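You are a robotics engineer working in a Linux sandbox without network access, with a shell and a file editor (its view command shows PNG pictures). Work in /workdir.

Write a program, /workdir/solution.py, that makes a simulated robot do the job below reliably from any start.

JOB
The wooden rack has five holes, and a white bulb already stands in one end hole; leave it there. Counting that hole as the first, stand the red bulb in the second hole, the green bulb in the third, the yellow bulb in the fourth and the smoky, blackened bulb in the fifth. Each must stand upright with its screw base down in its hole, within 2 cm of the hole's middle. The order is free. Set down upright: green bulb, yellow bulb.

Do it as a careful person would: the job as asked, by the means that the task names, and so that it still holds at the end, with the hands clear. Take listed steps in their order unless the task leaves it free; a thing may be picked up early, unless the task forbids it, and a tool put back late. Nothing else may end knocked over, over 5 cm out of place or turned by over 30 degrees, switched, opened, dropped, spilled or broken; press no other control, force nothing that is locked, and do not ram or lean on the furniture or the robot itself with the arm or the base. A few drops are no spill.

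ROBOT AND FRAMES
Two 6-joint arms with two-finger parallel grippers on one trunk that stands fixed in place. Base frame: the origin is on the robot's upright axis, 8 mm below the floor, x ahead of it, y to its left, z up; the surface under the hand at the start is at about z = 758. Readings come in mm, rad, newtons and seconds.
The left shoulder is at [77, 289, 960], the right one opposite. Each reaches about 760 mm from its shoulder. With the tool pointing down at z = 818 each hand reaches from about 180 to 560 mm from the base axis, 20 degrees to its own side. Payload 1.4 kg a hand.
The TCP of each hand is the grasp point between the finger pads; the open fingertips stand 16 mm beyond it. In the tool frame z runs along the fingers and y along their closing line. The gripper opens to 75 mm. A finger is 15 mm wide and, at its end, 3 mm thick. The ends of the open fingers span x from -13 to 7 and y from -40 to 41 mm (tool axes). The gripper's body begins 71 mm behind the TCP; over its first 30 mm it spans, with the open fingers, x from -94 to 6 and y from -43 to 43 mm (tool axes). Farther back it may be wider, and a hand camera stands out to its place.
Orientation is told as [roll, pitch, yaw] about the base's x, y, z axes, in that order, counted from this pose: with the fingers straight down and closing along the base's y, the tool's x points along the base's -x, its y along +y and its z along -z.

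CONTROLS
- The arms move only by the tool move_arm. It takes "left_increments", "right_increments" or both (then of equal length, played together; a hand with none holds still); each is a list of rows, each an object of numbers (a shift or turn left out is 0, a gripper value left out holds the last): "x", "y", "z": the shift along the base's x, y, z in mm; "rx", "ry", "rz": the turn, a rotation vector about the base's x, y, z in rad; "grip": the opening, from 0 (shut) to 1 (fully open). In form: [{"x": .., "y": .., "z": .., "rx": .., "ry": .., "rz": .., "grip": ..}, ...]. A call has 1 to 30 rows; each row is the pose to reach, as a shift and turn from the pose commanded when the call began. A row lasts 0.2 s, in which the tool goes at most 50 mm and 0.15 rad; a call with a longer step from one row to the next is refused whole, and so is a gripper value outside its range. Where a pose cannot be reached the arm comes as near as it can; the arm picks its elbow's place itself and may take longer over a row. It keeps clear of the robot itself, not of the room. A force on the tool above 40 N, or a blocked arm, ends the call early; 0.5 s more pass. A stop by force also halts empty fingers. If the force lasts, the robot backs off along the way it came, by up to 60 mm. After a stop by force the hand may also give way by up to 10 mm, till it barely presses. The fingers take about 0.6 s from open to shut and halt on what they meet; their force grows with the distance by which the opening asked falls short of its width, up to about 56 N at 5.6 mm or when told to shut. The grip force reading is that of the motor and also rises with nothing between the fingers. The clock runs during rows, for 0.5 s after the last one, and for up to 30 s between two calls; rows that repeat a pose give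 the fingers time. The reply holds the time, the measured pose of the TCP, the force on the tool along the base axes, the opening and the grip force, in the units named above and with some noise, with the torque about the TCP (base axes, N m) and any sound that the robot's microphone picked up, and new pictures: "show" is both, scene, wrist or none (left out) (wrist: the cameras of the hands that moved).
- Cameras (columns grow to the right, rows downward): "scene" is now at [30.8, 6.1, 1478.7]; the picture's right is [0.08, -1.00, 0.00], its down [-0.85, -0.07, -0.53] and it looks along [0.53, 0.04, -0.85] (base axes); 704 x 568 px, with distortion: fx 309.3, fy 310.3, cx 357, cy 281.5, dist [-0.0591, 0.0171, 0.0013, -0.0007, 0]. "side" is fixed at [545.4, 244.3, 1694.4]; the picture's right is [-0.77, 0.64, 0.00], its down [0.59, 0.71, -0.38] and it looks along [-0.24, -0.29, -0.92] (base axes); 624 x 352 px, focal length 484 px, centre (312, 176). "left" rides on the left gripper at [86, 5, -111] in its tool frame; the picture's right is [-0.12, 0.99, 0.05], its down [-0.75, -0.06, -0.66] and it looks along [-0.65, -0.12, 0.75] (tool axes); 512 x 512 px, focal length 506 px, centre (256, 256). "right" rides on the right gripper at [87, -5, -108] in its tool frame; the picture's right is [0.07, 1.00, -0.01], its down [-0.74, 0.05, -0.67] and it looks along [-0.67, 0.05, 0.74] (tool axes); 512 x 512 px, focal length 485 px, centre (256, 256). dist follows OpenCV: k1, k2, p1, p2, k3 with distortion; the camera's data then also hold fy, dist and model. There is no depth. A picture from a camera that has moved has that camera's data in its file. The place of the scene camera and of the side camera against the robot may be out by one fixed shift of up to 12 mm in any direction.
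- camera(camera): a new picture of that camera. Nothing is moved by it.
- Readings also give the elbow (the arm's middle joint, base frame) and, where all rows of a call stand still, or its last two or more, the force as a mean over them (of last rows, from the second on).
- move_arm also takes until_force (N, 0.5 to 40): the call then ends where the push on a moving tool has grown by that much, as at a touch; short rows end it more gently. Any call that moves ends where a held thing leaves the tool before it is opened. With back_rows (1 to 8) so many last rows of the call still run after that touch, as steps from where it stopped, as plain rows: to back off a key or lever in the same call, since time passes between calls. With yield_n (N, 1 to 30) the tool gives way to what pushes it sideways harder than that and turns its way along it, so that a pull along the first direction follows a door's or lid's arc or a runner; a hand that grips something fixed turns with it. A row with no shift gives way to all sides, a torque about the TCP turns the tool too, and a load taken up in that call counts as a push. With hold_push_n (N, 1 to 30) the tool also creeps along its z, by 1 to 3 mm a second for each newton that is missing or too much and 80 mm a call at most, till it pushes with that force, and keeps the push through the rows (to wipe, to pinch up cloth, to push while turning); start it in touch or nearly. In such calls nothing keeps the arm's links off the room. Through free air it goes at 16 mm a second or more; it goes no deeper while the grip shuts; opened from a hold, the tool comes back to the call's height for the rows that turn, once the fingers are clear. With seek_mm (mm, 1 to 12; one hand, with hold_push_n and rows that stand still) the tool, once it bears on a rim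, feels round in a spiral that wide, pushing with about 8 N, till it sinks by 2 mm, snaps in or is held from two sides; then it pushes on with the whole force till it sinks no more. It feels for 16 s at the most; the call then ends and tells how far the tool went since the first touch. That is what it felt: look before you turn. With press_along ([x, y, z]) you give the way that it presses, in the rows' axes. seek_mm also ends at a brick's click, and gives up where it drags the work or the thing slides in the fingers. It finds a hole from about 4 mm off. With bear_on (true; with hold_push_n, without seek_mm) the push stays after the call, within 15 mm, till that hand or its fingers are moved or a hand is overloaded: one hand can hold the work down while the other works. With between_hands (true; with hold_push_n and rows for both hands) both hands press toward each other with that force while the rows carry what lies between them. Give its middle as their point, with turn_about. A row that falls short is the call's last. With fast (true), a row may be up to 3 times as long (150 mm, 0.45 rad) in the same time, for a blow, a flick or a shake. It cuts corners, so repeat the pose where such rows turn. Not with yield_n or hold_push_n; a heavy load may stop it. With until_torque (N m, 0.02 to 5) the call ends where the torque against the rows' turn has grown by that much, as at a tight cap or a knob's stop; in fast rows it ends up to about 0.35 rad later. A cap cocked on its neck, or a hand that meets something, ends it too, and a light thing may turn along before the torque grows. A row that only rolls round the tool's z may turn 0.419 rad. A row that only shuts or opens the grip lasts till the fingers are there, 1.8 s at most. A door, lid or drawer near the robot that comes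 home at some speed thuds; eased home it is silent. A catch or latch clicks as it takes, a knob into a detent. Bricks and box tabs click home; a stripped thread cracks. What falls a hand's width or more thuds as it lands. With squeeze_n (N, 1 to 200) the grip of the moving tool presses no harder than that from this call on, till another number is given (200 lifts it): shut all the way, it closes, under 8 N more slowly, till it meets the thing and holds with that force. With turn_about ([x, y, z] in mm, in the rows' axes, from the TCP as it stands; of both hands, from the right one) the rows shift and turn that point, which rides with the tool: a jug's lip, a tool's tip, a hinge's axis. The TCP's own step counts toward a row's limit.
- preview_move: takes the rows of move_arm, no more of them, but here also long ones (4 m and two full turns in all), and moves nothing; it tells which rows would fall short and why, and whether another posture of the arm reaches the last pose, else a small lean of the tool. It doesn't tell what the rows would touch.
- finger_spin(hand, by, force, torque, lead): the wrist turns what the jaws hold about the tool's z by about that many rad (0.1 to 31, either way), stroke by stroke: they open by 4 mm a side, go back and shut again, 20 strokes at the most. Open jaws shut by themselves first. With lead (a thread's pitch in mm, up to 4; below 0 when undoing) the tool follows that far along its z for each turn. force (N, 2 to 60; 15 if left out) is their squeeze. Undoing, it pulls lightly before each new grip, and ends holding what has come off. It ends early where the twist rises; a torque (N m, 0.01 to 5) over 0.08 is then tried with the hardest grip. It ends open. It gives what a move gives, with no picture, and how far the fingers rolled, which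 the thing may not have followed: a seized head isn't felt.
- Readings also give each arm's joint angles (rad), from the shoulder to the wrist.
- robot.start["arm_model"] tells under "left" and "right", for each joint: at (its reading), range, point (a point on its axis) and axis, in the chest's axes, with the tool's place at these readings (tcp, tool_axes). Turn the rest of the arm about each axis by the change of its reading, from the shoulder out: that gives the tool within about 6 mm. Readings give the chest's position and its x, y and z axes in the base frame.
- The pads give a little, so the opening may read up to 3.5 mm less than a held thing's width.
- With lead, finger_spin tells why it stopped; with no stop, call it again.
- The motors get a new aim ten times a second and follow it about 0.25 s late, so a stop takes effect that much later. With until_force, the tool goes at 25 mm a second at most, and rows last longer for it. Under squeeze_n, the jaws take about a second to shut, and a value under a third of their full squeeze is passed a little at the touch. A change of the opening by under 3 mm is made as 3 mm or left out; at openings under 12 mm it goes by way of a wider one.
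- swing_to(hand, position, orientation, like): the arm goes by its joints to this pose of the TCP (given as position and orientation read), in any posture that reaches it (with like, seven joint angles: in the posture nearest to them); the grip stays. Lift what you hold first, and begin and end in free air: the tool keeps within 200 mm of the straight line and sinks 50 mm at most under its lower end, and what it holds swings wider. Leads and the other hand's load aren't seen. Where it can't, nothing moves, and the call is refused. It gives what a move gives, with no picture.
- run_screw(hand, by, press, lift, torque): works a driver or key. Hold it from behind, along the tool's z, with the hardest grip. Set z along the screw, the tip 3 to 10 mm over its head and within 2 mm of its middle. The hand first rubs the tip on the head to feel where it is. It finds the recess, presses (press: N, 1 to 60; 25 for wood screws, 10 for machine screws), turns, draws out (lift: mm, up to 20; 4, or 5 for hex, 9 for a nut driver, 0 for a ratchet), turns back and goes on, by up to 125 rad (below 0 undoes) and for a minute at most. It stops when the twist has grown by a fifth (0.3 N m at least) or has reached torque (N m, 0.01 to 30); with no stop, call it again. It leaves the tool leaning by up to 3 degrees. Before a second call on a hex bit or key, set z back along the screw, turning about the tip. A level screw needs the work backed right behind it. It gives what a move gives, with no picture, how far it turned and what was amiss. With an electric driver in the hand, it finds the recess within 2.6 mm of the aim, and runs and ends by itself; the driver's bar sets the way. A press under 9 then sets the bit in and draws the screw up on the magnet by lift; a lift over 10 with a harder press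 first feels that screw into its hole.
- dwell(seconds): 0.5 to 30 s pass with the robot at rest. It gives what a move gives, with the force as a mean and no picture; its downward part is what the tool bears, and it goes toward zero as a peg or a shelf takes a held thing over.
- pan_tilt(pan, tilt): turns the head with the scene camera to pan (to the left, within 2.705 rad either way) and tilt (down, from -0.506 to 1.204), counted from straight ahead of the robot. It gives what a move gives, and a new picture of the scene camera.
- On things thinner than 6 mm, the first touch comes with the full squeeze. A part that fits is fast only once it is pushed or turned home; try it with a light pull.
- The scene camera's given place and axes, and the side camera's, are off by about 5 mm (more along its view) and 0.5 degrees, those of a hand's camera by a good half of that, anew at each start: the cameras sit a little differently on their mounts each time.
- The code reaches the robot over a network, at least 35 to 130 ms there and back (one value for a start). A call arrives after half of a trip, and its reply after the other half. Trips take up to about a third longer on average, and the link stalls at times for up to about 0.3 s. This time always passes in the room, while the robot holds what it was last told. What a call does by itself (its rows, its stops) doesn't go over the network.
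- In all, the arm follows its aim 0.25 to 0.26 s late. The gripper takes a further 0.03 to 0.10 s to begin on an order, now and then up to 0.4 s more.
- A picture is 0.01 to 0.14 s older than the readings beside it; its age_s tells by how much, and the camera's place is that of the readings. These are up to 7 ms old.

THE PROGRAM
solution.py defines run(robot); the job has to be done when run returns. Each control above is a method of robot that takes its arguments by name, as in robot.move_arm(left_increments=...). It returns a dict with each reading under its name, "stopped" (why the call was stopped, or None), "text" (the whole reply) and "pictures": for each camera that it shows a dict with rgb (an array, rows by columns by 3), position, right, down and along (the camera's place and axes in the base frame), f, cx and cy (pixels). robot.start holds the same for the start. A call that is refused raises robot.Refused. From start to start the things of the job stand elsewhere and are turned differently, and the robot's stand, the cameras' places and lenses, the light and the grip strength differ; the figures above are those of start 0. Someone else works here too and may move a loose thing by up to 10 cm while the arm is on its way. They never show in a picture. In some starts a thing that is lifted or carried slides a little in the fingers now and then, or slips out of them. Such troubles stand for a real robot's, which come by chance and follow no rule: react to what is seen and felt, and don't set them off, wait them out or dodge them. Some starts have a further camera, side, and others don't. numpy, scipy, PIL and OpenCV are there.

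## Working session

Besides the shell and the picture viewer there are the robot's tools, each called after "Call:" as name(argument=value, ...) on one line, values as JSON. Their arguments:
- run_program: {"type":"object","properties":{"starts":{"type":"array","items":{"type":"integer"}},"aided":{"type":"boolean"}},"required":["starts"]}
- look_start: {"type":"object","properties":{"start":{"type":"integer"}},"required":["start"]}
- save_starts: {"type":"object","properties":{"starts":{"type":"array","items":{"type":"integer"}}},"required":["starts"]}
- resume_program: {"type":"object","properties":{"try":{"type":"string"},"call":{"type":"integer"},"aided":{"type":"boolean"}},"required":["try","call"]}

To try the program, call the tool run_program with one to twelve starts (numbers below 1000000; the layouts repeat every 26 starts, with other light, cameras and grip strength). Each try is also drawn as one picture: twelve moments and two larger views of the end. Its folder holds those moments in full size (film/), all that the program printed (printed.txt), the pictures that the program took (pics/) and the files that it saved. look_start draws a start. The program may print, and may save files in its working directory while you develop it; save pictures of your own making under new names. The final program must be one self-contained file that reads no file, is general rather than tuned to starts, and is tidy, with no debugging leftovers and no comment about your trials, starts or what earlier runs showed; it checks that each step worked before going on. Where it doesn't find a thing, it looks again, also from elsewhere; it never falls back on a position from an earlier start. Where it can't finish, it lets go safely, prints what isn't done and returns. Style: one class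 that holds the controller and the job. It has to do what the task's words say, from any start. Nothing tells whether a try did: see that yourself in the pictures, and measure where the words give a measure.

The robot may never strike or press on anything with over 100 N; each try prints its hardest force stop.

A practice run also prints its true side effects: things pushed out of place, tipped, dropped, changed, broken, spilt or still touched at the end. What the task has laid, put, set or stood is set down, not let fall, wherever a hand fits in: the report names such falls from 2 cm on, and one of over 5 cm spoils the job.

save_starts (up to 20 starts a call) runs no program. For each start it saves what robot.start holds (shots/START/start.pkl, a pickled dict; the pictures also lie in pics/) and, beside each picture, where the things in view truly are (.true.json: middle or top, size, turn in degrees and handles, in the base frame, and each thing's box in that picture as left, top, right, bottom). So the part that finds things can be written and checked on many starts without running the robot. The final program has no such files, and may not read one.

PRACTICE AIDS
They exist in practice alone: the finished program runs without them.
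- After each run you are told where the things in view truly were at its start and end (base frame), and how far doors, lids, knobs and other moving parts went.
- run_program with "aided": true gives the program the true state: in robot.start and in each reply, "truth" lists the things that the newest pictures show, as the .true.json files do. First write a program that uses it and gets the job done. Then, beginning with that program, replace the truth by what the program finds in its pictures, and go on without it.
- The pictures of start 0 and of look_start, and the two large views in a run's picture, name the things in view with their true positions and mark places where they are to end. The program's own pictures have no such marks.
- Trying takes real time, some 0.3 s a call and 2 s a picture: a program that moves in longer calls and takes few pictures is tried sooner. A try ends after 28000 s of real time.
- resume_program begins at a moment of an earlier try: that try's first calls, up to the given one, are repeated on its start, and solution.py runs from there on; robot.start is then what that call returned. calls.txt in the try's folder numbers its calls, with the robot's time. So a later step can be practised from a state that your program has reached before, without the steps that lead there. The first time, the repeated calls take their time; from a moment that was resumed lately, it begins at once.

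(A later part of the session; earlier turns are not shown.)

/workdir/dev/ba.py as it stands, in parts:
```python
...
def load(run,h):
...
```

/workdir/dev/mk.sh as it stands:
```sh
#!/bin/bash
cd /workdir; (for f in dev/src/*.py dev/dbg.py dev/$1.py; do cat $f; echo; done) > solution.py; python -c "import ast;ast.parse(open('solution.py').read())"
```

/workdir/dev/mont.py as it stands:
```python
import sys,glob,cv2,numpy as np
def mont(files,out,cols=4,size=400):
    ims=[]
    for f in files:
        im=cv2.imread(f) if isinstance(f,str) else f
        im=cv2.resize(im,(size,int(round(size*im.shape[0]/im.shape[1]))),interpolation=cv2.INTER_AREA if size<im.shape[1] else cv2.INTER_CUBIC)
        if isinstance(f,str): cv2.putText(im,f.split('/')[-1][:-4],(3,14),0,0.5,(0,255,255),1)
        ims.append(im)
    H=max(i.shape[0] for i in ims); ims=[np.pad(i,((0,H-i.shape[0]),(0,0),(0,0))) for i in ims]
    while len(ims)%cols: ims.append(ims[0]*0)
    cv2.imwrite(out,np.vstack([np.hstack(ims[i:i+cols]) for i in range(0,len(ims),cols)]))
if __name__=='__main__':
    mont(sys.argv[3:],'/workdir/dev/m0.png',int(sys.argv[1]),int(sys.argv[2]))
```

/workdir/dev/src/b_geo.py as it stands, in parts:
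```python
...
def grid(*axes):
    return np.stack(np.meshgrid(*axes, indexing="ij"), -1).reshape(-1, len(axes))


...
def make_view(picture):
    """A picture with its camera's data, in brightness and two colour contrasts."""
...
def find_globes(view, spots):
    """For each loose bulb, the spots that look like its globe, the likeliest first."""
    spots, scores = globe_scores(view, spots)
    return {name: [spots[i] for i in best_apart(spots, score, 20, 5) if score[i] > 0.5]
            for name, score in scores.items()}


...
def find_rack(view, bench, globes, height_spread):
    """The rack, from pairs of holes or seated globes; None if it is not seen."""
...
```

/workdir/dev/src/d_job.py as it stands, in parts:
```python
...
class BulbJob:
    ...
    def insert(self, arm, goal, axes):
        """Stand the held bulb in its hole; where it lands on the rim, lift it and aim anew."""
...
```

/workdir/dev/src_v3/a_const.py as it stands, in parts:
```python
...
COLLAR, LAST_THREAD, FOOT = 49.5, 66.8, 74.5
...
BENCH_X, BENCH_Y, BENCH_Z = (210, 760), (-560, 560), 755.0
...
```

Call:
run_program(starts=[13,14,15,16,17,18,19,20,21,22,23,24])

```text
start 13: the program ran to its end; ended at 314 s after 88 calls; force stops 0; side effects: none; picture: runs/021_start13/film.png
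truly, at the start (base frame, mm): red bulb middle [360.0, 243.0, 803.0], turned -85.0 degrees; wooden bulb rack middle [497.0, 34.0, 766.0], turned -98.0 degrees; green bulb middle [416.0, 42.0, 803.0], turned 80.0 degrees; yellow bulb middle [368.0, -63.0, 803.0], turned -97.0 degrees; blackened bulb middle [315.0, -144.0, 803.0], turned 162.0 degrees; empty hole of the bulb rack top [479.0, -101.0, 759.0], turned -98.0 degrees; white bulb middle [515.0, 169.0, 811.0], turned -179.0 degrees
truly, at the end (base frame, mm): red bulb middle [505.0, 103.0, 811.0], turned -92.0 degrees; wooden bulb rack middle [497.0, 34.0, 766.0], turned -98.0 degrees; green bulb middle [496.0, 33.0, 811.0], turned 73.0 degrees; yellow bulb middle [487.0, -35.0, 811.0], turned -105.0 degrees; blackened bulb middle [479.0, -101.0, 811.0], turned 155.0 degrees; empty hole of the bulb rack top [479.0, -101.0, 759.0], turned -98.0 degrees; white bulb middle [516.0, 169.0, 811.0], turned -179.0 degrees; red holder tail middle [326.0, -663.0, 757.0]; test clamp lid middle [453.0, 622.0, 788.0], turned to -0.0 degrees (shut 0.0, open 100.0); green printed banner middle [595.0, -368.0, 752.0], its own corners [[540.0, -28.0, 752.0], [426.0, -759.0, 752.0], [780.0, -639.0, 753.0], [708.0, -326.0, 752.0]], 100% lying open
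truly, parts that move: test clamp lid turns from 0 (shut) to 100 (open) degrees: -0 at the start, -0 to -0 on the way, -0 at the end
All bulbs stand in their holes.

start 14: the program ran to its end; ended at 321 s after 92 calls; force stops 0; side effects: none; picture: runs/021_start14/film.png
truly, at the start (base frame, mm): red bulb middle [477.0, 289.0, 811.0], turned 95.0 degrees; wooden bulb rack middle [540.0, 47.0, 774.0], turned -85.0 degrees; green bulb middle [448.0, 121.0, 811.0], turned -108.0 degrees; yellow bulb middle [416.0, -24.0, 811.0], turned -85.0 degrees; blackened bulb middle [463.0, -156.0, 811.0], turned -162.0 degrees; empty hole of the bulb rack top [552.0, -89.0, 767.0], turned -85.0 degrees; white bulb middle [529.0, 182.0, 819.0], turned 160.0 degrees; test clamp lid middle [359.0, 664.0, 796.0], turned to -0.0 degrees (shut 0.0, open 100.0)
truly, at the end (base frame, mm): red bulb middle [535.0, 115.0, 819.0], turned 72.0 degrees; wooden bulb rack middle [541.0, 47.0, 774.0], turned -85.0 degrees; green bulb middle [541.0, 46.0, 819.0], turned -109.0 degrees; yellow bulb middle [547.0, -19.0, 819.0], turned -94.0 degrees; blackened bulb middle [555.0, -88.0, 819.0], turned -155.0 degrees; empty hole of the bulb rack top [554.0, -88.0, 767.0], turned -85.0 degrees; white bulb middle [529.0, 183.0, 819.0], turned 160.0 degrees; test clamp lid middle [359.0, 664.0, 796.0], turned to -0.0 degrees (shut 0.0, open 100.0); black lamp holder middle [434.0, -712.0, 778.0], turned -6.0 degrees; red holder tail middle [497.0, -620.0, 764.0]
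truly, parts that move: test clamp lid turns from 0 (shut) to 100 (open) degrees: -0 at the start, -0 to -0 on the way, -0 at the end
All bulbs stand in their holes.

start 15: the program ran to its end; ended at 302 s after 85 calls; force stops 0; side effects: none; picture: runs/021_start15/film.png
truly, at the start (base frame, mm): red bulb middle [475.0, 232.0, 801.0], turned -88.0 degrees; wooden bulb rack middle [498.0, -22.0, 765.0], turned -95.0 degrees; green bulb middle [330.0, 47.0, 801.0], turned -4.0 degrees; yellow bulb middle [348.0, -33.0, 801.0], turned 176.0 degrees; blackened bulb middle [289.0, -145.0, 801.0], turned -109.0 degrees; empty hole of the bulb rack top [485.0, -157.0, 758.0], turned -95.0 degrees; white bulb middle [511.0, 115.0, 810.0], turned 93.0 degrees; test clamp lid middle [427.0, 618.0, 786.0], turned to -0.0 degrees (shut 0.0, open 100.0); white banner offcut middle [696.0, -299.0, 750.0], its own corners [[552.0, 8.0, 750.0], [739.0, -616.0, 750.0], [795.0, -600.0, 750.0], [728.0, -84.0, 751.0]], 100% lying open; green printed banner middle [599.0, -367.0, 751.0], its own corners [[533.0, -29.0, 750.0], [441.0, -763.0, 750.0], [791.0, -632.0, 751.0], [710.0, -322.0, 751.0]], 100% lying open
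truly, at the end (base frame, mm): red bulb middle [503.0, 47.0, 810.0], turned -107.0 degrees; wooden bulb rack middle [496.0, -21.0, 765.0], turned -95.0 degrees; green bulb middle [496.0, -22.0, 810.0], turned -19.0 degrees; yellow bulb middle [488.0, -90.0, 810.0], turned 160.0 degrees; blackened bulb middle [483.0, -158.0, 810.0], turned -126.0 degrees; empty hole of the bulb rack top [484.0, -157.0, 758.0], turned -95.0 degrees; white bulb middle [508.0, 115.0, 810.0], turned 94.0 degrees; test clamp lid middle [427.0, 618.0, 786.0], turned to -0.0 degrees (shut 0.0, open 100.0); red holder tail middle [338.0, -670.0, 755.0]; black lamp holder middle [260.0, -750.0, 769.0], turned -16.0 degrees; green printed banner middle [599.0, -368.0, 751.0], its own corners [[533.0, -29.0, 750.0], [440.0, -763.0, 750.0], [791.0, -632.0, 751.0], [710.0, -322.0, 751.0]], 100% lying open
truly, parts that move: test clamp lid turns from 0 (shut) to 100 (open) degrees: -0 at the start, -0 to -0 on the way, -0 at the end
All bulbs stand in their holes.

start 16: the program ran to its end; ended at 304 s after 86 calls; force stops 0; side effects: none; picture: runs/021_start16/film.png
truly, at the start (base frame, mm): red bulb middle [517.0, 197.0, 807.0], turned -95.0 degrees; wooden bulb rack middle [571.0, -22.0, 770.0], turned -94.0 degrees; green bulb middle [449.0, 51.0, 807.0], turned -161.0 degrees; yellow bulb middle [481.0, -111.0, 807.0], turned -179.0 degrees; blackened bulb middle [466.0, -281.0, 807.0], turned 89.0 degrees; empty hole of the bulb rack top [561.0, -158.0, 763.0], turned -94.0 degrees; white bulb middle [581.0, 114.0, 815.0], turned 146.0 degrees; test clamp lid middle [465.0, 591.0, 792.0], turned to -0.0 degrees (shut 0.0, open 100.0)
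truly, at the end (base frame, mm): red bulb middle [576.0, 46.0, 815.0], turned -103.0 degrees; wooden bulb rack middle [571.0, -22.0, 770.0], turned -94.0 degrees; green bulb middle [572.0, -22.0, 815.0], turned -175.0 degrees; yellow bulb middle [567.0, -89.0, 815.0], turned -179.0 degrees; blackened bulb middle [561.0, -159.0, 815.0], turned 104.0 degrees; empty hole of the bulb rack top [561.0, -158.0, 763.0], turned -94.0 degrees; white bulb middle [581.0, 114.0, 815.0], turned 146.0 degrees; test clamp lid middle [465.0, 591.0, 792.0], turned to -0.0 degrees (shut 0.0, open 100.0); red holder tail middle [458.0, -699.0, 761.0]; black lamp holder middle [385.0, -784.0, 774.0], turned -12.0 degrees
truly, parts that move: test clamp lid turns from 0 (shut) to 100 (open) degrees: -0 at the start, -0 to -0 on the way, -0 at the end
All bulbs stand in their holes.

start 17: the program ran to its end; ended at 290 s after 83 calls; force stops 0; side effects: none; picture: runs/021_start17/film.png
truly, at the start (base frame, mm): red bulb middle [445.0, 224.0, 795.0], turned 84.0 degrees; wooden bulb rack middle [513.0, -31.0, 758.0], turned -90.0 degrees; green bulb middle [316.0, 15.0, 795.0], turned -97.0 degrees; yellow bulb middle [383.0, -91.0, 795.0], turned -90.0 degrees; blackened bulb middle [356.0, -346.0, 795.0], turned 80.0 degrees; empty hole of the bulb rack top [513.0, -167.0, 751.0], turned -90.0 degrees; white bulb middle [512.0, 105.0, 803.0], turned 101.0 degrees; test clamp lid middle [384.0, 599.0, 780.0], turned to -0.0 degrees (shut 0.0, open 100.0)
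truly, at the end (base frame, mm): red bulb middle [511.0, 38.0, 803.0], turned 70.0 degrees; wooden bulb rack middle [512.0, -31.0, 758.0], turned -89.0 degrees; green bulb middle [513.0, -30.0, 803.0], turned -120.0 degrees; yellow bulb middle [514.0, -99.0, 803.0], turned -96.0 degrees; blackened bulb middle [514.0, -167.0, 803.0], turned 103.0 degrees; empty hole of the bulb rack top [513.0, -167.0, 751.0], turned -89.0 degrees; white bulb middle [509.0, 105.0, 803.0], turned 103.0 degrees; test clamp lid middle [384.0, 599.0, 780.0], turned to -0.0 degrees (shut 0.0, open 100.0); red holder tail middle [413.0, -691.0, 748.0]; black lamp holder middle [343.0, -778.0, 762.0], turned -11.0 degrees
truly, parts that move: test clamp lid turns from 0 (shut) to 100 (open) degrees: -0 at the start, -0 to -0 on the way, -0 at the end
All bulbs stand in their holes.

start 18: the program ran to its end; ended at 338 s after 95 calls; force stops 0; side effects: none; picture: runs/021_start18/film.png
truly, at the start (base frame, mm): red bulb middle [478.0, 296.0, 794.0], turned -85.0 degrees; wooden bulb rack middle [577.0, -7.0, 757.0], turned -91.0 degrees; green bulb middle [453.0, -1.0, 794.0], turned 175.0 degrees; yellow bulb middle [366.0, -57.0, 794.0], turned -168.0 degrees; blackened bulb middle [440.0, -217.0, 794.0], turned 91.0 degrees; empty hole of the bulb rack top [575.0, -143.0, 750.0], turned -91.0 degrees; white bulb middle [577.0, 129.0, 802.0], turned 21.0 degrees; test clamp lid middle [453.0, 624.0, 779.0], turned to -0.0 degrees (shut 0.0, open 100.0)
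truly, at the end (base frame, mm): red bulb middle [579.0, 61.0, 802.0], turned -105.0 degrees; wooden bulb rack middle [580.0, -7.0, 757.0], turned -89.0 degrees; green bulb middle [580.0, -6.0, 802.0], turned 174.0 degrees; yellow bulb middle [582.0, -74.0, 802.0], turned 176.0 degrees; blackened bulb middle [582.0, -143.0, 802.0], turned 98.0 degrees; empty hole of the bulb rack top [582.0, -142.0, 750.0], turned -89.0 degrees; white bulb middle [576.0, 130.0, 802.0], turned 24.0 degrees; test clamp lid middle [453.0, 624.0, 779.0], turned to -0.0 degrees (shut 0.0, open 100.0); red holder tail middle [471.0, -666.0, 747.0]; black lamp holder middle [400.0, -752.0, 761.0], turned -11.0 degrees
truly, parts that move: test clamp lid turns from 0 (shut) to 100 (open) degrees: -0 at the start, -0 to -0 on the way, -0 at the end
All bulbs stand in their holes.

start 19: the program ran to its end; ended at 427 s after 121 calls; force stops 1, the hardest at 40 N; side effects: none; picture: runs/021_start19/film.png
truly, at the start (base frame, mm): red bulb middle [384.0, 152.0, 792.0], turned -96.0 degrees; wooden bulb rack middle [493.0, -60.0, 756.0], turned -96.0 degrees; green bulb middle [299.0, -9.0, 792.0], turned 151.0 degrees; yellow bulb middle [358.0, -107.0, 792.0], turned -96.0 degrees; blackened bulb middle [344.0, -326.0, 792.0], turned -81.0 degrees; empty hole of the bulb rack top [480.0, -195.0, 749.0], turned -96.0 degrees; white bulb middle [506.0, 75.0, 801.0], turned 14.0 degrees; test clamp lid middle [426.0, 580.0, 777.0], turned to -0.0 degrees (shut 0.0, open 100.0); white banner offcut middle [690.0, -339.0, 741.0], its own corners [[548.0, -30.0, 741.0], [732.0, -656.0, 741.0], [787.0, -641.0, 741.0], [723.0, -124.0, 743.0]], 100% lying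 open
truly, at the end (base frame, mm): red bulb middle [497.0, 8.0, 801.0], turned -118.0 degrees; wooden bulb rack middle [492.0, -60.0, 756.0], turned -95.0 degrees; green bulb middle [492.0, -59.0, 801.0], turned 113.0 degrees; yellow bulb middle [485.0, -128.0, 801.0], turned -104.0 degrees; blackened bulb middle [480.0, -196.0, 801.0], turned -58.0 degrees; empty hole of the bulb rack top [479.0, -195.0, 749.0], turned -95.0 degrees; white bulb middle [502.0, 76.0, 801.0], turned 14.0 degrees; test clamp lid middle [426.0, 580.0, 777.0], turned to -0.0 degrees (shut 0.0, open 100.0); red holder tail middle [330.0, -707.0, 746.0]; black lamp holder middle [251.0, -786.0, 760.0], turned -16.0 degrees; green printed banner middle [593.0, -406.0, 741.0], its own corners [[529.0, -67.0, 741.0], [432.0, -801.0, 741.0], [783.0, -672.0, 742.0], [704.0, -361.0, 742.0]], 100% lying open
truly, parts that move: test clamp lid turns from 0 (shut) to 100 (open) degrees: -0 at the start, -0 to -0 on the way, -0 at the end
Starting over: the right arm stopped: stopped in row 10 (right hand): the force on the tool passed its limit at 40 N (the readings are from after the stop); the commanded pose is now the measured one.
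All bulbs stand in their holes.

start 20: the program ran to its end; ended at 303 s after 86 calls; force stops 0; side effects: none; picture: runs/021_start20/film.png
truly, at the start (base frame, mm): red bulb middle [354.0, 265.0, 795.0], turned 179.0 degrees; wooden bulb rack middle [528.0, 9.0, 758.0], turned -90.0 degrees; green bulb middle [348.0, 107.0, 795.0], turned -64.0 degrees; yellow bulb middle [354.0, -97.0, 795.0], turned 90.0 degrees; blackened bulb middle [453.0, -209.0, 795.0], turned -172.0 degrees; empty hole of the bulb rack top [528.0, -127.0, 751.0], turned -90.0 degrees; white bulb middle [529.0, 145.0, 803.0], turned -112.0 degrees; test clamp lid middle [402.0, 639.0, 779.0], turned to -0.0 degrees (shut 0.0, open 100.0)
truly, at the end (base frame, mm): red bulb middle [527.0, 79.0, 803.0], turned 165.0 degrees; wooden bulb rack middle [528.0, 9.0, 758.0], turned -90.0 degrees; green bulb middle [526.0, 10.0, 803.0], turned -86.0 degrees; yellow bulb middle [529.0, -58.0, 803.0], turned 83.0 degrees; blackened bulb middle [530.0, -128.0, 803.0], turned -164.0 degrees; empty hole of the bulb rack top [529.0, -127.0, 751.0], turned -90.0 degrees; white bulb middle [525.0, 145.0, 803.0], turned -111.0 degrees; test clamp lid middle [402.0, 639.0, 779.0], turned to -0.0 degrees (shut 0.0, open 100.0); red holder tail middle [426.0, -651.0, 748.0]; black lamp holder middle [355.0, -737.0, 762.0], turned -11.0 degrees
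truly, parts that move: test clamp lid turns from 0 (shut) to 100 (open) degrees: -0 at the start, -0 to -0 on the way, -0 at the end
All bulbs stand in their holes.

start 21: the program ran to its end; ended at 340 s after 96 calls; force stops 0; side effects: none; picture: runs/021_start21/film.png
truly, at the start (base frame, mm): red bulb middle [402.0, 133.0, 793.0], turned 76.0 degrees; wooden bulb rack middle [555.0, -74.0, 756.0], turned -93.0 degrees; green bulb middle [363.0, 20.0, 793.0], turned -93.0 degrees; yellow bulb middle [427.0, -85.0, 793.0], turned 175.0 degrees; blackened bulb middle [447.0, -183.0, 793.0], turned -13.0 degrees; empty hole of the bulb rack top [547.0, -210.0, 749.0], turned -93.0 degrees; white bulb middle [563.0, 62.0, 801.0], turned -15.0 degrees
truly, at the end (base frame, mm): red bulb middle [557.0, -6.0, 801.0], turned 47.0 degrees; wooden bulb rack middle [554.0, -74.0, 756.0], turned -93.0 degrees; green bulb middle [553.0, -74.0, 801.0], turned -115.0 degrees; yellow bulb middle [550.0, -142.0, 801.0], turned 160.0 degrees; blackened bulb middle [547.0, -210.0, 801.0], turned -20.0 degrees; empty hole of the bulb rack top [546.0, -209.0, 749.0], turned -93.0 degrees; white bulb middle [560.0, 62.0, 801.0], turned -15.0 degrees; test clamp lid middle [464.0, 563.0, 778.0], turned to -0.0 degrees (shut 0.0, open 100.0); red holder tail middle [416.0, -727.0, 747.0]; black lamp holder middle [341.0, -809.0, 760.0], turned -14.0 degrees
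truly, parts that move: test clamp lid turns from 0 (shut) to 100 (open) degrees: -0 at the start, -0 to -0 on the way, -0 at the end
All bulbs stand in their holes.

start 22: the program ran to its end; ended at 301 s after 85 calls; force stops 0; side effects: none; picture: runs/021_start22/film.png
truly, at the start (base frame, mm): red bulb middle [454.0, 354.0, 796.0], turned -76.0 degrees; wooden bulb rack middle [542.0, 49.0, 759.0], turned -85.0 degrees; green bulb middle [409.0, 160.0, 796.0], turned -76.0 degrees; yellow bulb middle [401.0, -57.0, 796.0], turned -74.0 degrees; blackened bulb middle [445.0, -187.0, 796.0], turned 8.0 degrees; empty hole of the bulb rack top [555.0, -86.0, 752.0], turned -85.0 degrees; white bulb middle [529.0, 184.0, 804.0], turned 5.0 degrees
truly, at the end (base frame, mm): red bulb middle [535.0, 118.0, 804.0], turned -106.0 degrees; wooden bulb rack middle [542.0, 49.0, 759.0], turned -85.0 degrees; green bulb middle [540.0, 50.0, 804.0], turned -76.0 degrees; yellow bulb middle [548.0, -20.0, 804.0], turned -82.0 degrees; blackened bulb middle [554.0, -88.0, 804.0], turned 16.0 degrees; empty hole of the bulb rack top [555.0, -86.0, 752.0], turned -85.0 degrees; white bulb middle [529.0, 184.0, 804.0], turned 5.0 degrees; test clamp lid middle [385.0, 671.0, 780.0], turned to -0.0 degrees (shut 0.0, open 100.0); black lamp holder middle [467.0, -704.0, 763.0], turned -6.0 degrees; red holder tail middle [529.0, -611.0, 749.0]
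truly, parts that move: test clamp lid turns from 0 (shut) to 100 (open) degrees: -0 at the start, -0 to -0 on the way, -0 at the end
All bulbs stand in their holes.

start 23: the program ran to its end; ended at 1045 s after 305 calls; force stops 0; side effects: none; picture: runs/021_start23/film.png
truly, at the start (base frame, mm): red bulb middle [347.0, 175.0, 803.0], turned 177.0 degrees; wooden bulb rack middle [536.0, -22.0, 766.0], turned 87.0 degrees; green bulb middle [441.0, 185.0, 803.0], turned -100.0 degrees; yellow bulb middle [337.0, 30.0, 803.0], turned 97.0 degrees; blackened bulb middle [369.0, -107.0, 803.0], turned 87.0 degrees; empty hole of the bulb rack top [542.0, 114.0, 759.0], turned 87.0 degrees; white bulb middle [530.0, -157.0, 811.0], turned 87.0 degrees
truly, at the end (base frame, mm): red bulb middle [533.0, -90.0, 811.0], turned 110.0 degrees; wooden bulb rack middle [535.0, -22.0, 766.0], turned 88.0 degrees; green bulb middle [536.0, -21.0, 811.0], turned -115.0 degrees; yellow bulb middle [537.0, 47.0, 811.0], turned 113.0 degrees; blackened bulb middle [539.0, 115.0, 811.0], turned 81.0 degrees; empty hole of the bulb rack top [540.0, 114.0, 759.0], turned 88.0 degrees; white bulb middle [530.0, -158.0, 811.0], turned 88.0 degrees; red holder tail middle [424.0, -633.0, 756.0]; test clamp lid middle [453.0, 657.0, 788.0], turned to -0.0 degrees (shut 0.0, open 100.0); black lamp holder middle [349.0, -716.0, 770.0], turned -13.0 degrees; red wire end middle [453.0, -748.0, 753.0], turned -111.0 degrees
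truly, parts that move: test clamp lid turns from 0 (shut) to 100 (open) degrees: -0 at the start, -0 to -0 on the way, -0 at the end
Not done: the smoky bulb is not seen in hole 5.

start 24: the program ran to its end; ended at 313 s after 87 calls; force stops 0; side effects: none; picture: runs/021_start24/film.png
truly, at the start (base frame, mm): red bulb middle [414.0, 277.0, 803.0], turned 174.0 degrees; wooden bulb rack middle [582.0, -49.0, 766.0], turned -93.0 degrees; green bulb middle [409.0, 84.0, 803.0], turned -17.0 degrees; yellow bulb middle [424.0, -127.0, 803.0], turned -93.0 degrees; blackened bulb middle [467.0, -319.0, 803.0], turned 99.0 degrees; empty hole of the bulb rack top [576.0, -184.0, 759.0], turned -93.0 degrees; white bulb middle [588.0, 87.0, 811.0], turned 155.0 degrees
truly, at the end (base frame, mm): red bulb middle [588.0, 20.0, 811.0], turned 153.0 degrees; wooden bulb rack middle [587.0, -48.0, 766.0], turned -91.0 degrees; green bulb middle [587.0, -47.0, 811.0], turned -40.0 degrees; yellow bulb middle [586.0, -114.0, 811.0], turned -98.0 degrees; blackened bulb middle [584.0, -184.0, 811.0], turned 114.0 degrees; empty hole of the bulb rack top [583.0, -184.0, 759.0], turned -91.0 degrees; white bulb middle [587.0, 88.0, 811.0], turned 158.0 degrees; test clamp lid middle [483.0, 587.0, 788.0], turned to -0.0 degrees (shut 0.0, open 100.0); red holder tail middle [453.0, -703.0, 756.0]; black lamp holder middle [378.0, -787.0, 770.0], turned -13.0 degrees
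truly, parts that move: test clamp lid turns from 0 (shut) to 100 (open) degrees: -0 at the start, -0 to -0 on the way, -0 at the end
All bulbs stand in their holes.
```

```bash
cd /workdir && cp solution.py dev/solution_v1.py; ls runs/021_start23/pics | grep scene | grep png | tr '\n' ' '; echo; ls runs/021_start19; grep -n -i "stopp\|force" runs/021_start19/calls.txt | cut -c1-300| head; head -c 1500 runs/021_start19/calls.txt
```

```text
000_scene.png 004_scene.png 013_scene.png 022_scene.png 052_scene.png 075_scene.png 096_scene.png 119_scene.png 140_scene.png 160_scene.png 181_scene.png 202_scene.png 225_scene.png 248_scene.png 268_scene.png 289_scene.png 312_scene.png 330_scene.png 353_scene.png 
calls.txt
film
film.png
pics
printed.txt
solution.py
1 3.5 s move_arm
2 7.8 s move_arm
3 9.2 s pan_tilt
4 17.9 s move_arm
5 22.3 s move_arm
6 27.4 s move_arm
7 31.1 s move_arm
8 36.9 s move_arm
9 38.0 s pan_tilt
10 45.6 s move_arm
11 49.8 s move_arm
12 55.0 s move_arm
13 58.9 s move_arm
14 64.5 s move_arm
15 65.6 s pan_tilt
16 72.5 s move_arm
17 79.0 s move_arm
18 84.0 s move_arm
19 87.4 s move_arm
20 90.3 s move_arm
21 94.3 s move_arm
22 97.5 s move_arm
23 99.5 s move_arm
24 103.3 s move_arm
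25 108.0 s move_arm
26 111.7 s move_arm
27 115.1 s move_arm
28 118.0 s move_arm
29 120.6 s move_arm
30 124.9 s move_arm
31 128.7 s move_arm
32 132.2 s move_arm
33 135.8 s move_arm
34 139.2 s move_arm
35 142.8 s move_arm
36 145.6 s move_arm
37 148.1 s move_arm
38 150.7 s move_arm
39 153.3 s move_arm
40 154.5 s move_arm
41 155.9 s move_arm
42 158.1 s move_arm
43 164.1 s move_arm
44 165.1 s pan_tilt
45 173.1 s move_arm
46 178.5 s move_arm
47 181.9 s move_arm
48 184.8 s move_arm
49 188.8 s move_arm
50 190.7 s move_arm
51 194.7 s move_arm
52 199.5 s move_arm
53 203.3 s move_arm
54 206.9 s move_arm
55 209.7 s move_arm
56 212.1 s move_arm
57 215.8 s move_arm
58 220.2 s move_arm
59 224.8 s move_arm
60 227.0 s move_arm
61 229.6 s move_arm
62 230.8 s move_arm
63 232.1 s move_arm
64 234.1 s move_arm
65 239.9 s move_arm
66 240.9 s pan_tilt
67 249.0 s move_arm
68 256.3 s move_arm
69 260.9 s move_arm
70 264.3 s move_arm
71 267.2 s move_arm
72 271.2 s move_arm
73 273.2 s move_arm
74 277.3 s move_arm
75 281.6 s move_arm
76 285.3 s move_arm
77 288.7 s move
```

View /workdir/runs/021_start23/film.png

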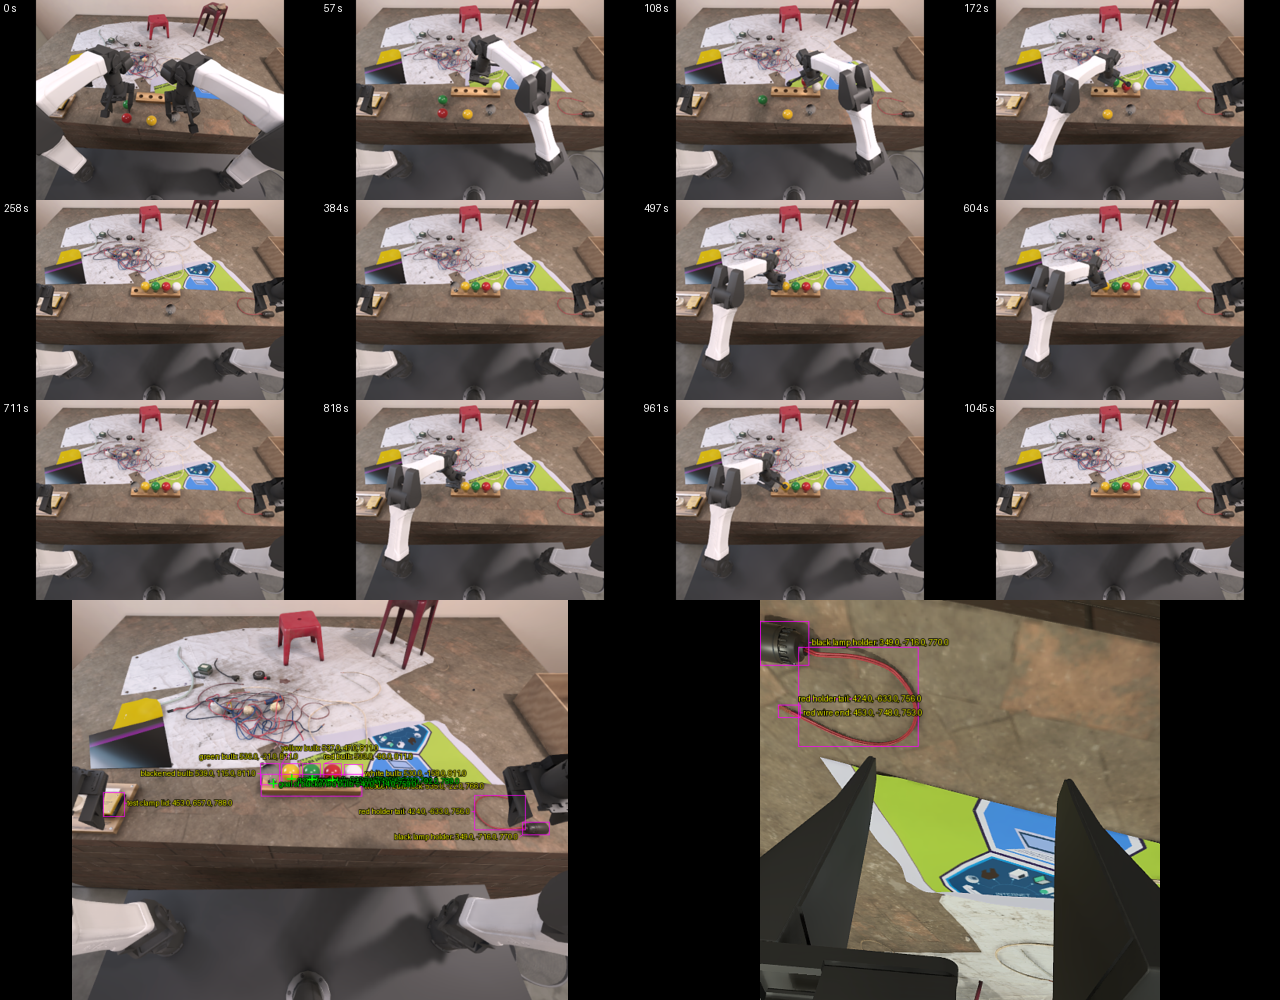

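View /workdir/runs/021_start19/film.png

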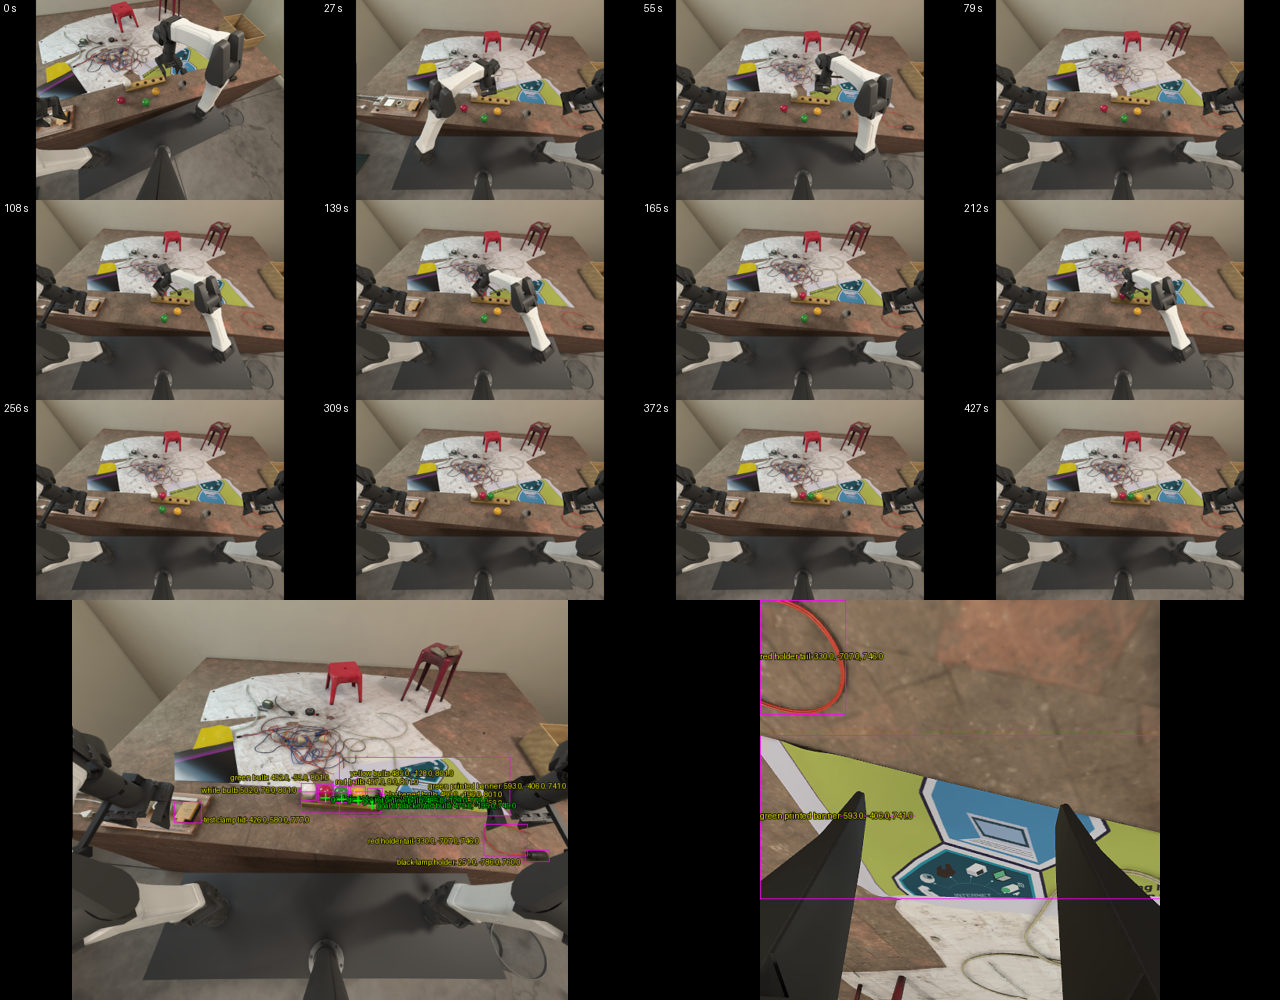

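```bash
cd /workdir && dev/mk.sh x5; cat dev/t_seat.py; python - <<'EOF'
import cv2,numpy as np
ims=[cv2.resize(cv2.imread('runs/021_start23/pics/%s_scene.png'%n)[205:295,240:440],None,fx=5,fy=5,interpolation=cv2.INTER_CUBIC) for n in ('096','119')]
cv2.imwrite('dev/m0.png',np.vstack(ims))
EOF
```

```text
from lib import *
F={n:[] for n in HOLE_OF};E=[];CS=[];CO=[]
for run in sorted(glob.glob('runs/01[12]_*')):
    log=loadlog(run); P=[x[2] for x in log if x[0]=='pan_tilt']
    v0=make_view(P[0]['pictures']['scene']); spots = grid(np.arange(*BENCH_X, 3.0), np.arange(*BENCH_Y, 3.0), [FOOT])
    r=find_rack(v0,755,find_globes(v0,spots+755*UP),30)
    for k,x in enumerate(P[2:]):
        view=make_view(x['pictures']['scene']); r=fit_rack(view,r,range(k+1,5),[15,15,.01,1e-3,1e-3,.05],(3,2,2)); seats=hole_tops(r)+SEAT*UP
        sh=np.arange(-4,4.1,1); ro=match(view,globe_outline(view.eye,seats[:,None]+grid(sh,sh,[0]),48),0.8).max(1)
        for n,i in HOLE_OF.items():
            (F[n] if i<=k else E).append(ro[i])
            for c in HUES:
                s=sample(colour_mask(view,c),disc(view,seats[i],[6,12,18,24])).mean()
                if i<=k: (CS if c==n else CO).append(s)
print({n:(min(v),max(v)) for n,v in F.items()},np.sort(E)[-8:]*100,np.sort(CS)[:5]*100,np.sort(CO)[-5:]*100)
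arm=make_arm('left',log[0][2]); print((arm.pivots-arm.tcp)@arm.tool)
```

View /workdir/dev/m0.png

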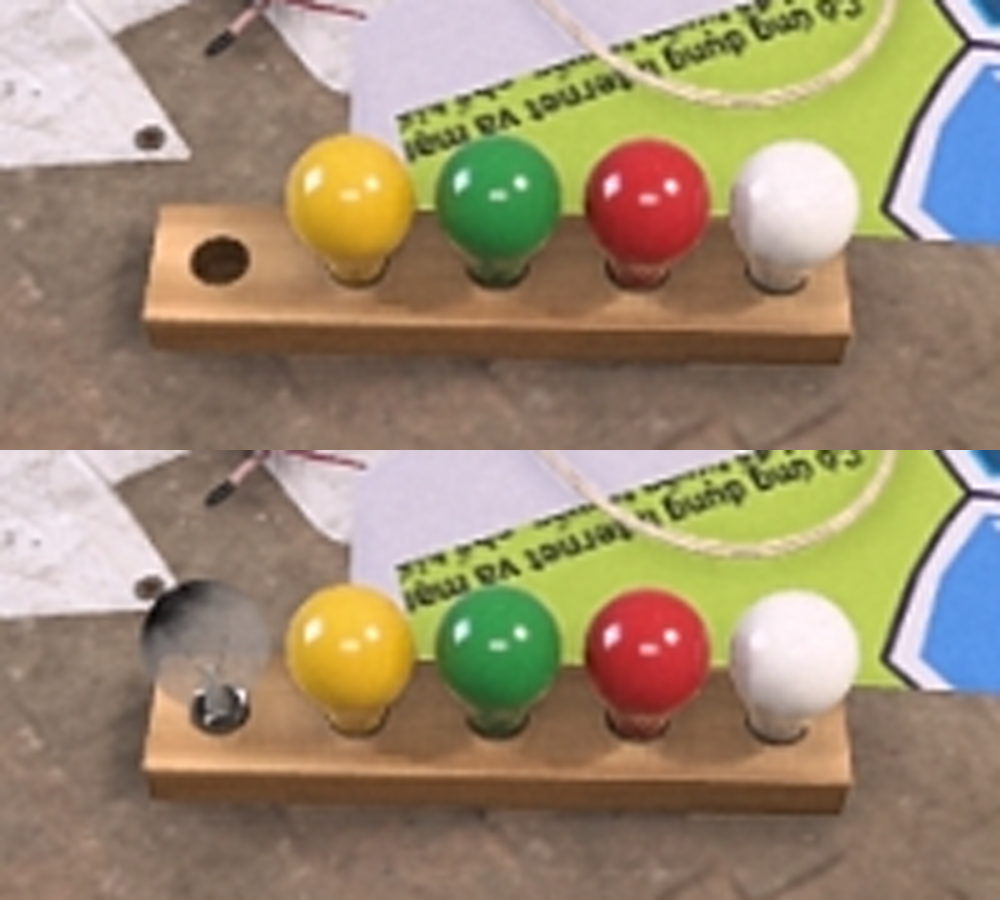

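Call:
run_program(starts=[19,23,45,49], aided=true)

```text
start 19: the program ran to its end; ended at 360 s after 102 calls; force stops 0; side effects: none; picture: runs/022_start19/film.png
truly, at the start (base frame, mm): red bulb middle [384.0, 152.0, 792.0], turned -96.0 degrees; wooden bulb rack middle [493.0, -60.0, 756.0], turned -96.0 degrees; green bulb middle [299.0, -9.0, 792.0], turned 151.0 degrees; yellow bulb middle [358.0, -107.0, 792.0], turned -96.0 degrees; blackened bulb middle [344.0, -326.0, 792.0], turned -81.0 degrees; empty hole of the bulb rack top [480.0, -195.0, 749.0], turned -96.0 degrees; white bulb middle [506.0, 75.0, 801.0], turned 14.0 degrees; test clamp lid middle [426.0, 580.0, 777.0], turned to -0.0 degrees (shut 0.0, open 100.0); white banner offcut middle [690.0, -339.0, 741.0], its own corners [[548.0, -30.0, 741.0], [732.0, -656.0, 741.0], [787.0, -641.0, 741.0], [723.0, -124.0, 743.0]], 100% lying open
truly, at the end (base frame, mm): red bulb middle [500.0, 9.0, 801.0], turned -118.0 degrees; wooden bulb rack middle [492.0, -60.0, 756.0], turned -96.0 degrees; green bulb middle [492.0, -60.0, 801.0], turned 130.0 degrees; yellow bulb middle [486.0, -128.0, 801.0], turned -104.0 degrees; blackened bulb middle [477.0, -196.0, 801.0], turned -58.0 degrees; empty hole of the bulb rack top [478.0, -195.0, 749.0], turned -96.0 degrees; white bulb middle [505.0, 76.0, 801.0], turned 14.0 degrees; test clamp lid middle [426.0, 580.0, 777.0], turned to -0.0 degrees (shut 0.0, open 100.0); red holder tail middle [330.0, -707.0, 746.0]; black lamp holder middle [251.0, -786.0, 760.0], turned -16.0 degrees; green printed banner middle [593.0, -406.0, 741.0], its own corners [[529.0, -67.0, 741.0], [432.0, -801.0, 741.0],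 [783.0, -673.0, 742.0], [704.0, -361.0, 742.0]], 100% lying open
truly, parts that move: test clamp lid turns from 0 (shut) to 100 (open) degrees: -0 at the start, -0 to -0 on the way, -0 at the end
All bulbs stand in their holes.

start 23: the program ran to its end; ended at 1007 s after 289 calls; force stops 0; side effects: none; picture: runs/022_start23/film.png
truly, at the start (base frame, mm): red bulb middle [347.0, 175.0, 803.0], turned 177.0 degrees; wooden bulb rack middle [536.0, -22.0, 766.0], turned 87.0 degrees; green bulb middle [441.0, 185.0, 803.0], turned -100.0 degrees; yellow bulb middle [337.0, 30.0, 803.0], turned 97.0 degrees; blackened bulb middle [369.0, -107.0, 803.0], turned 87.0 degrees; empty hole of the bulb rack top [542.0, 114.0, 759.0], turned 87.0 degrees; white bulb middle [530.0, -157.0, 811.0], turned 87.0 degrees
truly, at the end (base frame, mm): red bulb middle [531.0, -91.0, 811.0], turned 102.0 degrees; wooden bulb rack middle [535.0, -22.0, 766.0], turned 88.0 degrees; green bulb middle [535.0, -21.0, 811.0], turned -115.0 degrees; yellow bulb middle [537.0, 47.0, 811.0], turned 113.0 degrees; blackened bulb middle [541.0, 115.0, 811.0], turned 116.0 degrees; empty hole of the bulb rack top [540.0, 114.0, 759.0], turned 88.0 degrees; white bulb middle [530.0, -158.0, 811.0], turned 88.0 degrees; red holder tail middle [424.0, -633.0, 756.0]; test clamp lid middle [453.0, 657.0, 788.0], turned to -0.0 degrees (shut 0.0, open 100.0); black lamp holder middle [349.0, -716.0, 770.0], turned -13.0 degrees; red wire end middle [453.0, -748.0, 753.0], turned -111.0 degrees
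truly, parts that move: test clamp lid turns from 0 (shut) to 100 (open) degrees: -0 at the start, -0 to -0 on the way, -0 at the end
Starting over: the smoky bulb is not where it was.
Not done: the smoky bulb is not seen in hole 5.

start 45: the program ran to its end; ended at 293 s after 84 calls; force stops 0; side effects: none; picture: runs/022_start45/film.png
truly, at the start (base frame, mm): red bulb middle [384.0, 152.0, 792.0], turned -96.0 degrees; wooden bulb rack middle [493.0, -60.0, 756.0], turned -96.0 degrees; green bulb middle [299.0, -9.0, 792.0], turned 151.0 degrees; yellow bulb middle [358.0, -107.0, 792.0], turned -96.0 degrees; blackened bulb middle [344.0, -326.0, 792.0], turned -81.0 degrees; empty hole of the bulb rack top [480.0, -195.0, 749.0], turned -96.0 degrees; white bulb middle [506.0, 75.0, 801.0], turned 14.0 degrees; test clamp lid middle [426.0, 580.0, 777.0], turned to -0.0 degrees (shut 0.0, open 100.0); white banner offcut middle [690.0, -339.0, 741.0], its own corners [[548.0, -30.0, 741.0], [732.0, -656.0, 741.0], [787.0, -641.0, 741.0], [723.0, -124.0, 743.0]], 100% lying open; green printed banner middle [592.0, -406.0, 741.0], its own corners [[528.0, -67.0, 741.0], [432.0, -801.0, 741.0], [783.0, -672.0, 742.0], [704.0, -361.0, 742.0]], 100% lying open
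truly, at the end (base frame, mm): red bulb middle [500.0, 7.0, 801.0], turned -104.0 degrees; wooden bulb rack middle [493.0, -60.0, 756.0], turned -95.0 degrees; green bulb middle [494.0, -60.0, 801.0], turned 129.0 degrees; yellow bulb middle [487.0, -128.0, 801.0], turned -104.0 degrees; blackened bulb middle [482.0, -194.0, 801.0], turned -59.0 degrees; empty hole of the bulb rack top [481.0, -195.0, 749.0], turned -95.0 degrees; white bulb middle [506.0, 74.0, 801.0], turned 14.0 degrees; test clamp lid middle [426.0, 580.0, 777.0], turned to -0.0 degrees (shut 0.0, open 100.0); red holder tail middle [330.0, -707.0, 746.0]; black lamp holder middle [251.0, -786.0, 760.0], turned -16.0 degrees; green printed banner middle [592.0, -406.0, 741.0], its own corners [[528.0, -67.0, 741.0], [432.0, -801.0, 741.0], [783.0, -672.0, 742.0], [704.0, -361.0, 742.0]], 100% lying open
truly, parts that move: test clamp lid turns from 0 (shut) to 100 (open) degrees: -0 at the start, -0 to -0 on the way, -0 at the end
All bulbs stand in their holes.

start 49: the program ran to its end; ended at 1054 s after 309 calls; force stops 0; side effects: none; picture: runs/022_start49/film.png
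truly, at the start (base frame, mm): red bulb middle [347.0, 175.0, 803.0], turned 177.0 degrees; wooden bulb rack middle [536.0, -22.0, 766.0], turned 87.0 degrees; green bulb middle [441.0, 185.0, 803.0], turned -100.0 degrees; yellow bulb middle [337.0, 30.0, 803.0], turned 97.0 degrees; blackened bulb middle [369.0, -107.0, 803.0], turned 87.0 degrees; empty hole of the bulb rack top [542.0, 114.0, 759.0], turned 87.0 degrees; white bulb middle [530.0, -158.0, 811.0], turned 87.0 degrees; taped-off cord end middle [709.0, 127.0, 757.0], turned -116.0 degrees
truly, at the end (base frame, mm): red bulb middle [532.0, -91.0, 811.0], turned 117.0 degrees; wooden bulb rack middle [535.0, -22.0, 766.0], turned 88.0 degrees; green bulb middle [536.0, -21.0, 811.0], turned -116.0 degrees; yellow bulb middle [537.0, 48.0, 811.0], turned 113.0 degrees; blackened bulb middle [541.0, 114.0, 811.0], turned 118.0 degrees; empty hole of the bulb rack top [541.0, 114.0, 759.0], turned 88.0 degrees; white bulb middle [530.0, -158.0, 811.0], turned 88.0 degrees; red holder tail middle [423.0, -633.0, 756.0]; test clamp lid middle [453.0, 657.0, 788.0], turned to -0.0 degrees (shut 0.0, open 100.0); black lamp holder middle [349.0, -717.0, 770.0], turned -13.0 degrees
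truly, parts that move: test clamp lid turns from 0 (shut) to 100 (open) degrees: -0 at the start, -0 to -0 on the way, -0 at the end
Not done: the smoky bulb is not seen in hole 5.
```

```bash
cd /workdir && python dev/stat.py 022 | cut -c1-220; cat runs/021_start23/pics/119_scene.json; echo; cat > dev/t_seat2.py <<'EOF'
import sys,json; sys.path.insert(0,'dev')
exec(open('dev/lib.py').read())
from multiprocessing import Pool
def pic(f):
    p=json.load(open(f[:-3]+'json')); p['rgb']=cv2.imread(f)[...,::-1]; return make_view(p)
def one(run):
    out=[]; bench=755; sp=30
    fs=sorted(glob.glob(run+'/pics/*_scene.png'))[1:]
    for k,f in enumerate(fs):
        if k in (1,2): continue
        view=pic(f); spots=grid(np.arange(*BENCH_X, 3.0), np.arange(*BENCH_Y, 3.0), [bench+FOOT])
        r=find_rack(view,bench,find_globes(view,spots),sp)
        if r is None: print('none',f); continue
        bench=r.centre[2]-30; sp=.01
        out.append((f,k,len(fs),r))
    return out
if __name__=='__main__':
    R=sum(Pool(2).map(one,sorted(sum((glob.glob('runs/%s_*'%a) for a in sys.argv[1:]),[]))),[])
    pickle.dump(R,open('dev/seat.pkl','wb')); print(len(R))
EOF
time python dev/t_seat2.py 013 014 017 020 021 022
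```

```text
022_start19 grip [3. 2. 4.] held 0.47 loose 0.42 0.33 rack 5 0.42 0.94 carry 17.45 cal 4.2 [-22. -20. -21. -21.] rgyyss
022_start23 grip [2. 2. 4.] held 0.38 loose 0.26 0.35 rack 8 0.55 0.92 carry 13.79 cal 4.0 [-21. -21. -18. -20. -20. -20. -20. -18. -20. -20. -20. -21. -20. -21.] rgyssssssssssss
      #208 TROUBLE the smoky bulb is not where it was
022_start45 grip [1. 1. 2.] held 0.52 loose 0.43 0.29 rack 3 0.46 0.81 carry 17.77 cal 3.1 [-21. -21. -22. -21.] rgys
022_start49 grip [2. 2. 2.] held 0.37 loose 0.41 0.34 rack 4 0.52 0.93 carry 16.83 cal 3.1 [-20. -21. -21. -20. -21. -22. -20. -21. -20. -22. -22. -22. -22. -21. -21.] rgysssssssssssssss
{"position": [32.1, 0.0, 1479.7], "right": [-0.0002, -1.0, 0.0], "down": [-0.8415, 0.0002, -0.5402], "along": [0.5402, -0.0001, -0.8415], "f": 354.3, "cx": 332.6, "cy": 277.9, "fy": 353.7, "dist": [-0.0388, 0.0229, -0.0013, 0.0011, 0], "model": "radial", "age_s": 0.033}
244
real	3m35.372s
user	5m7.321s
sys	0m27.019s
```

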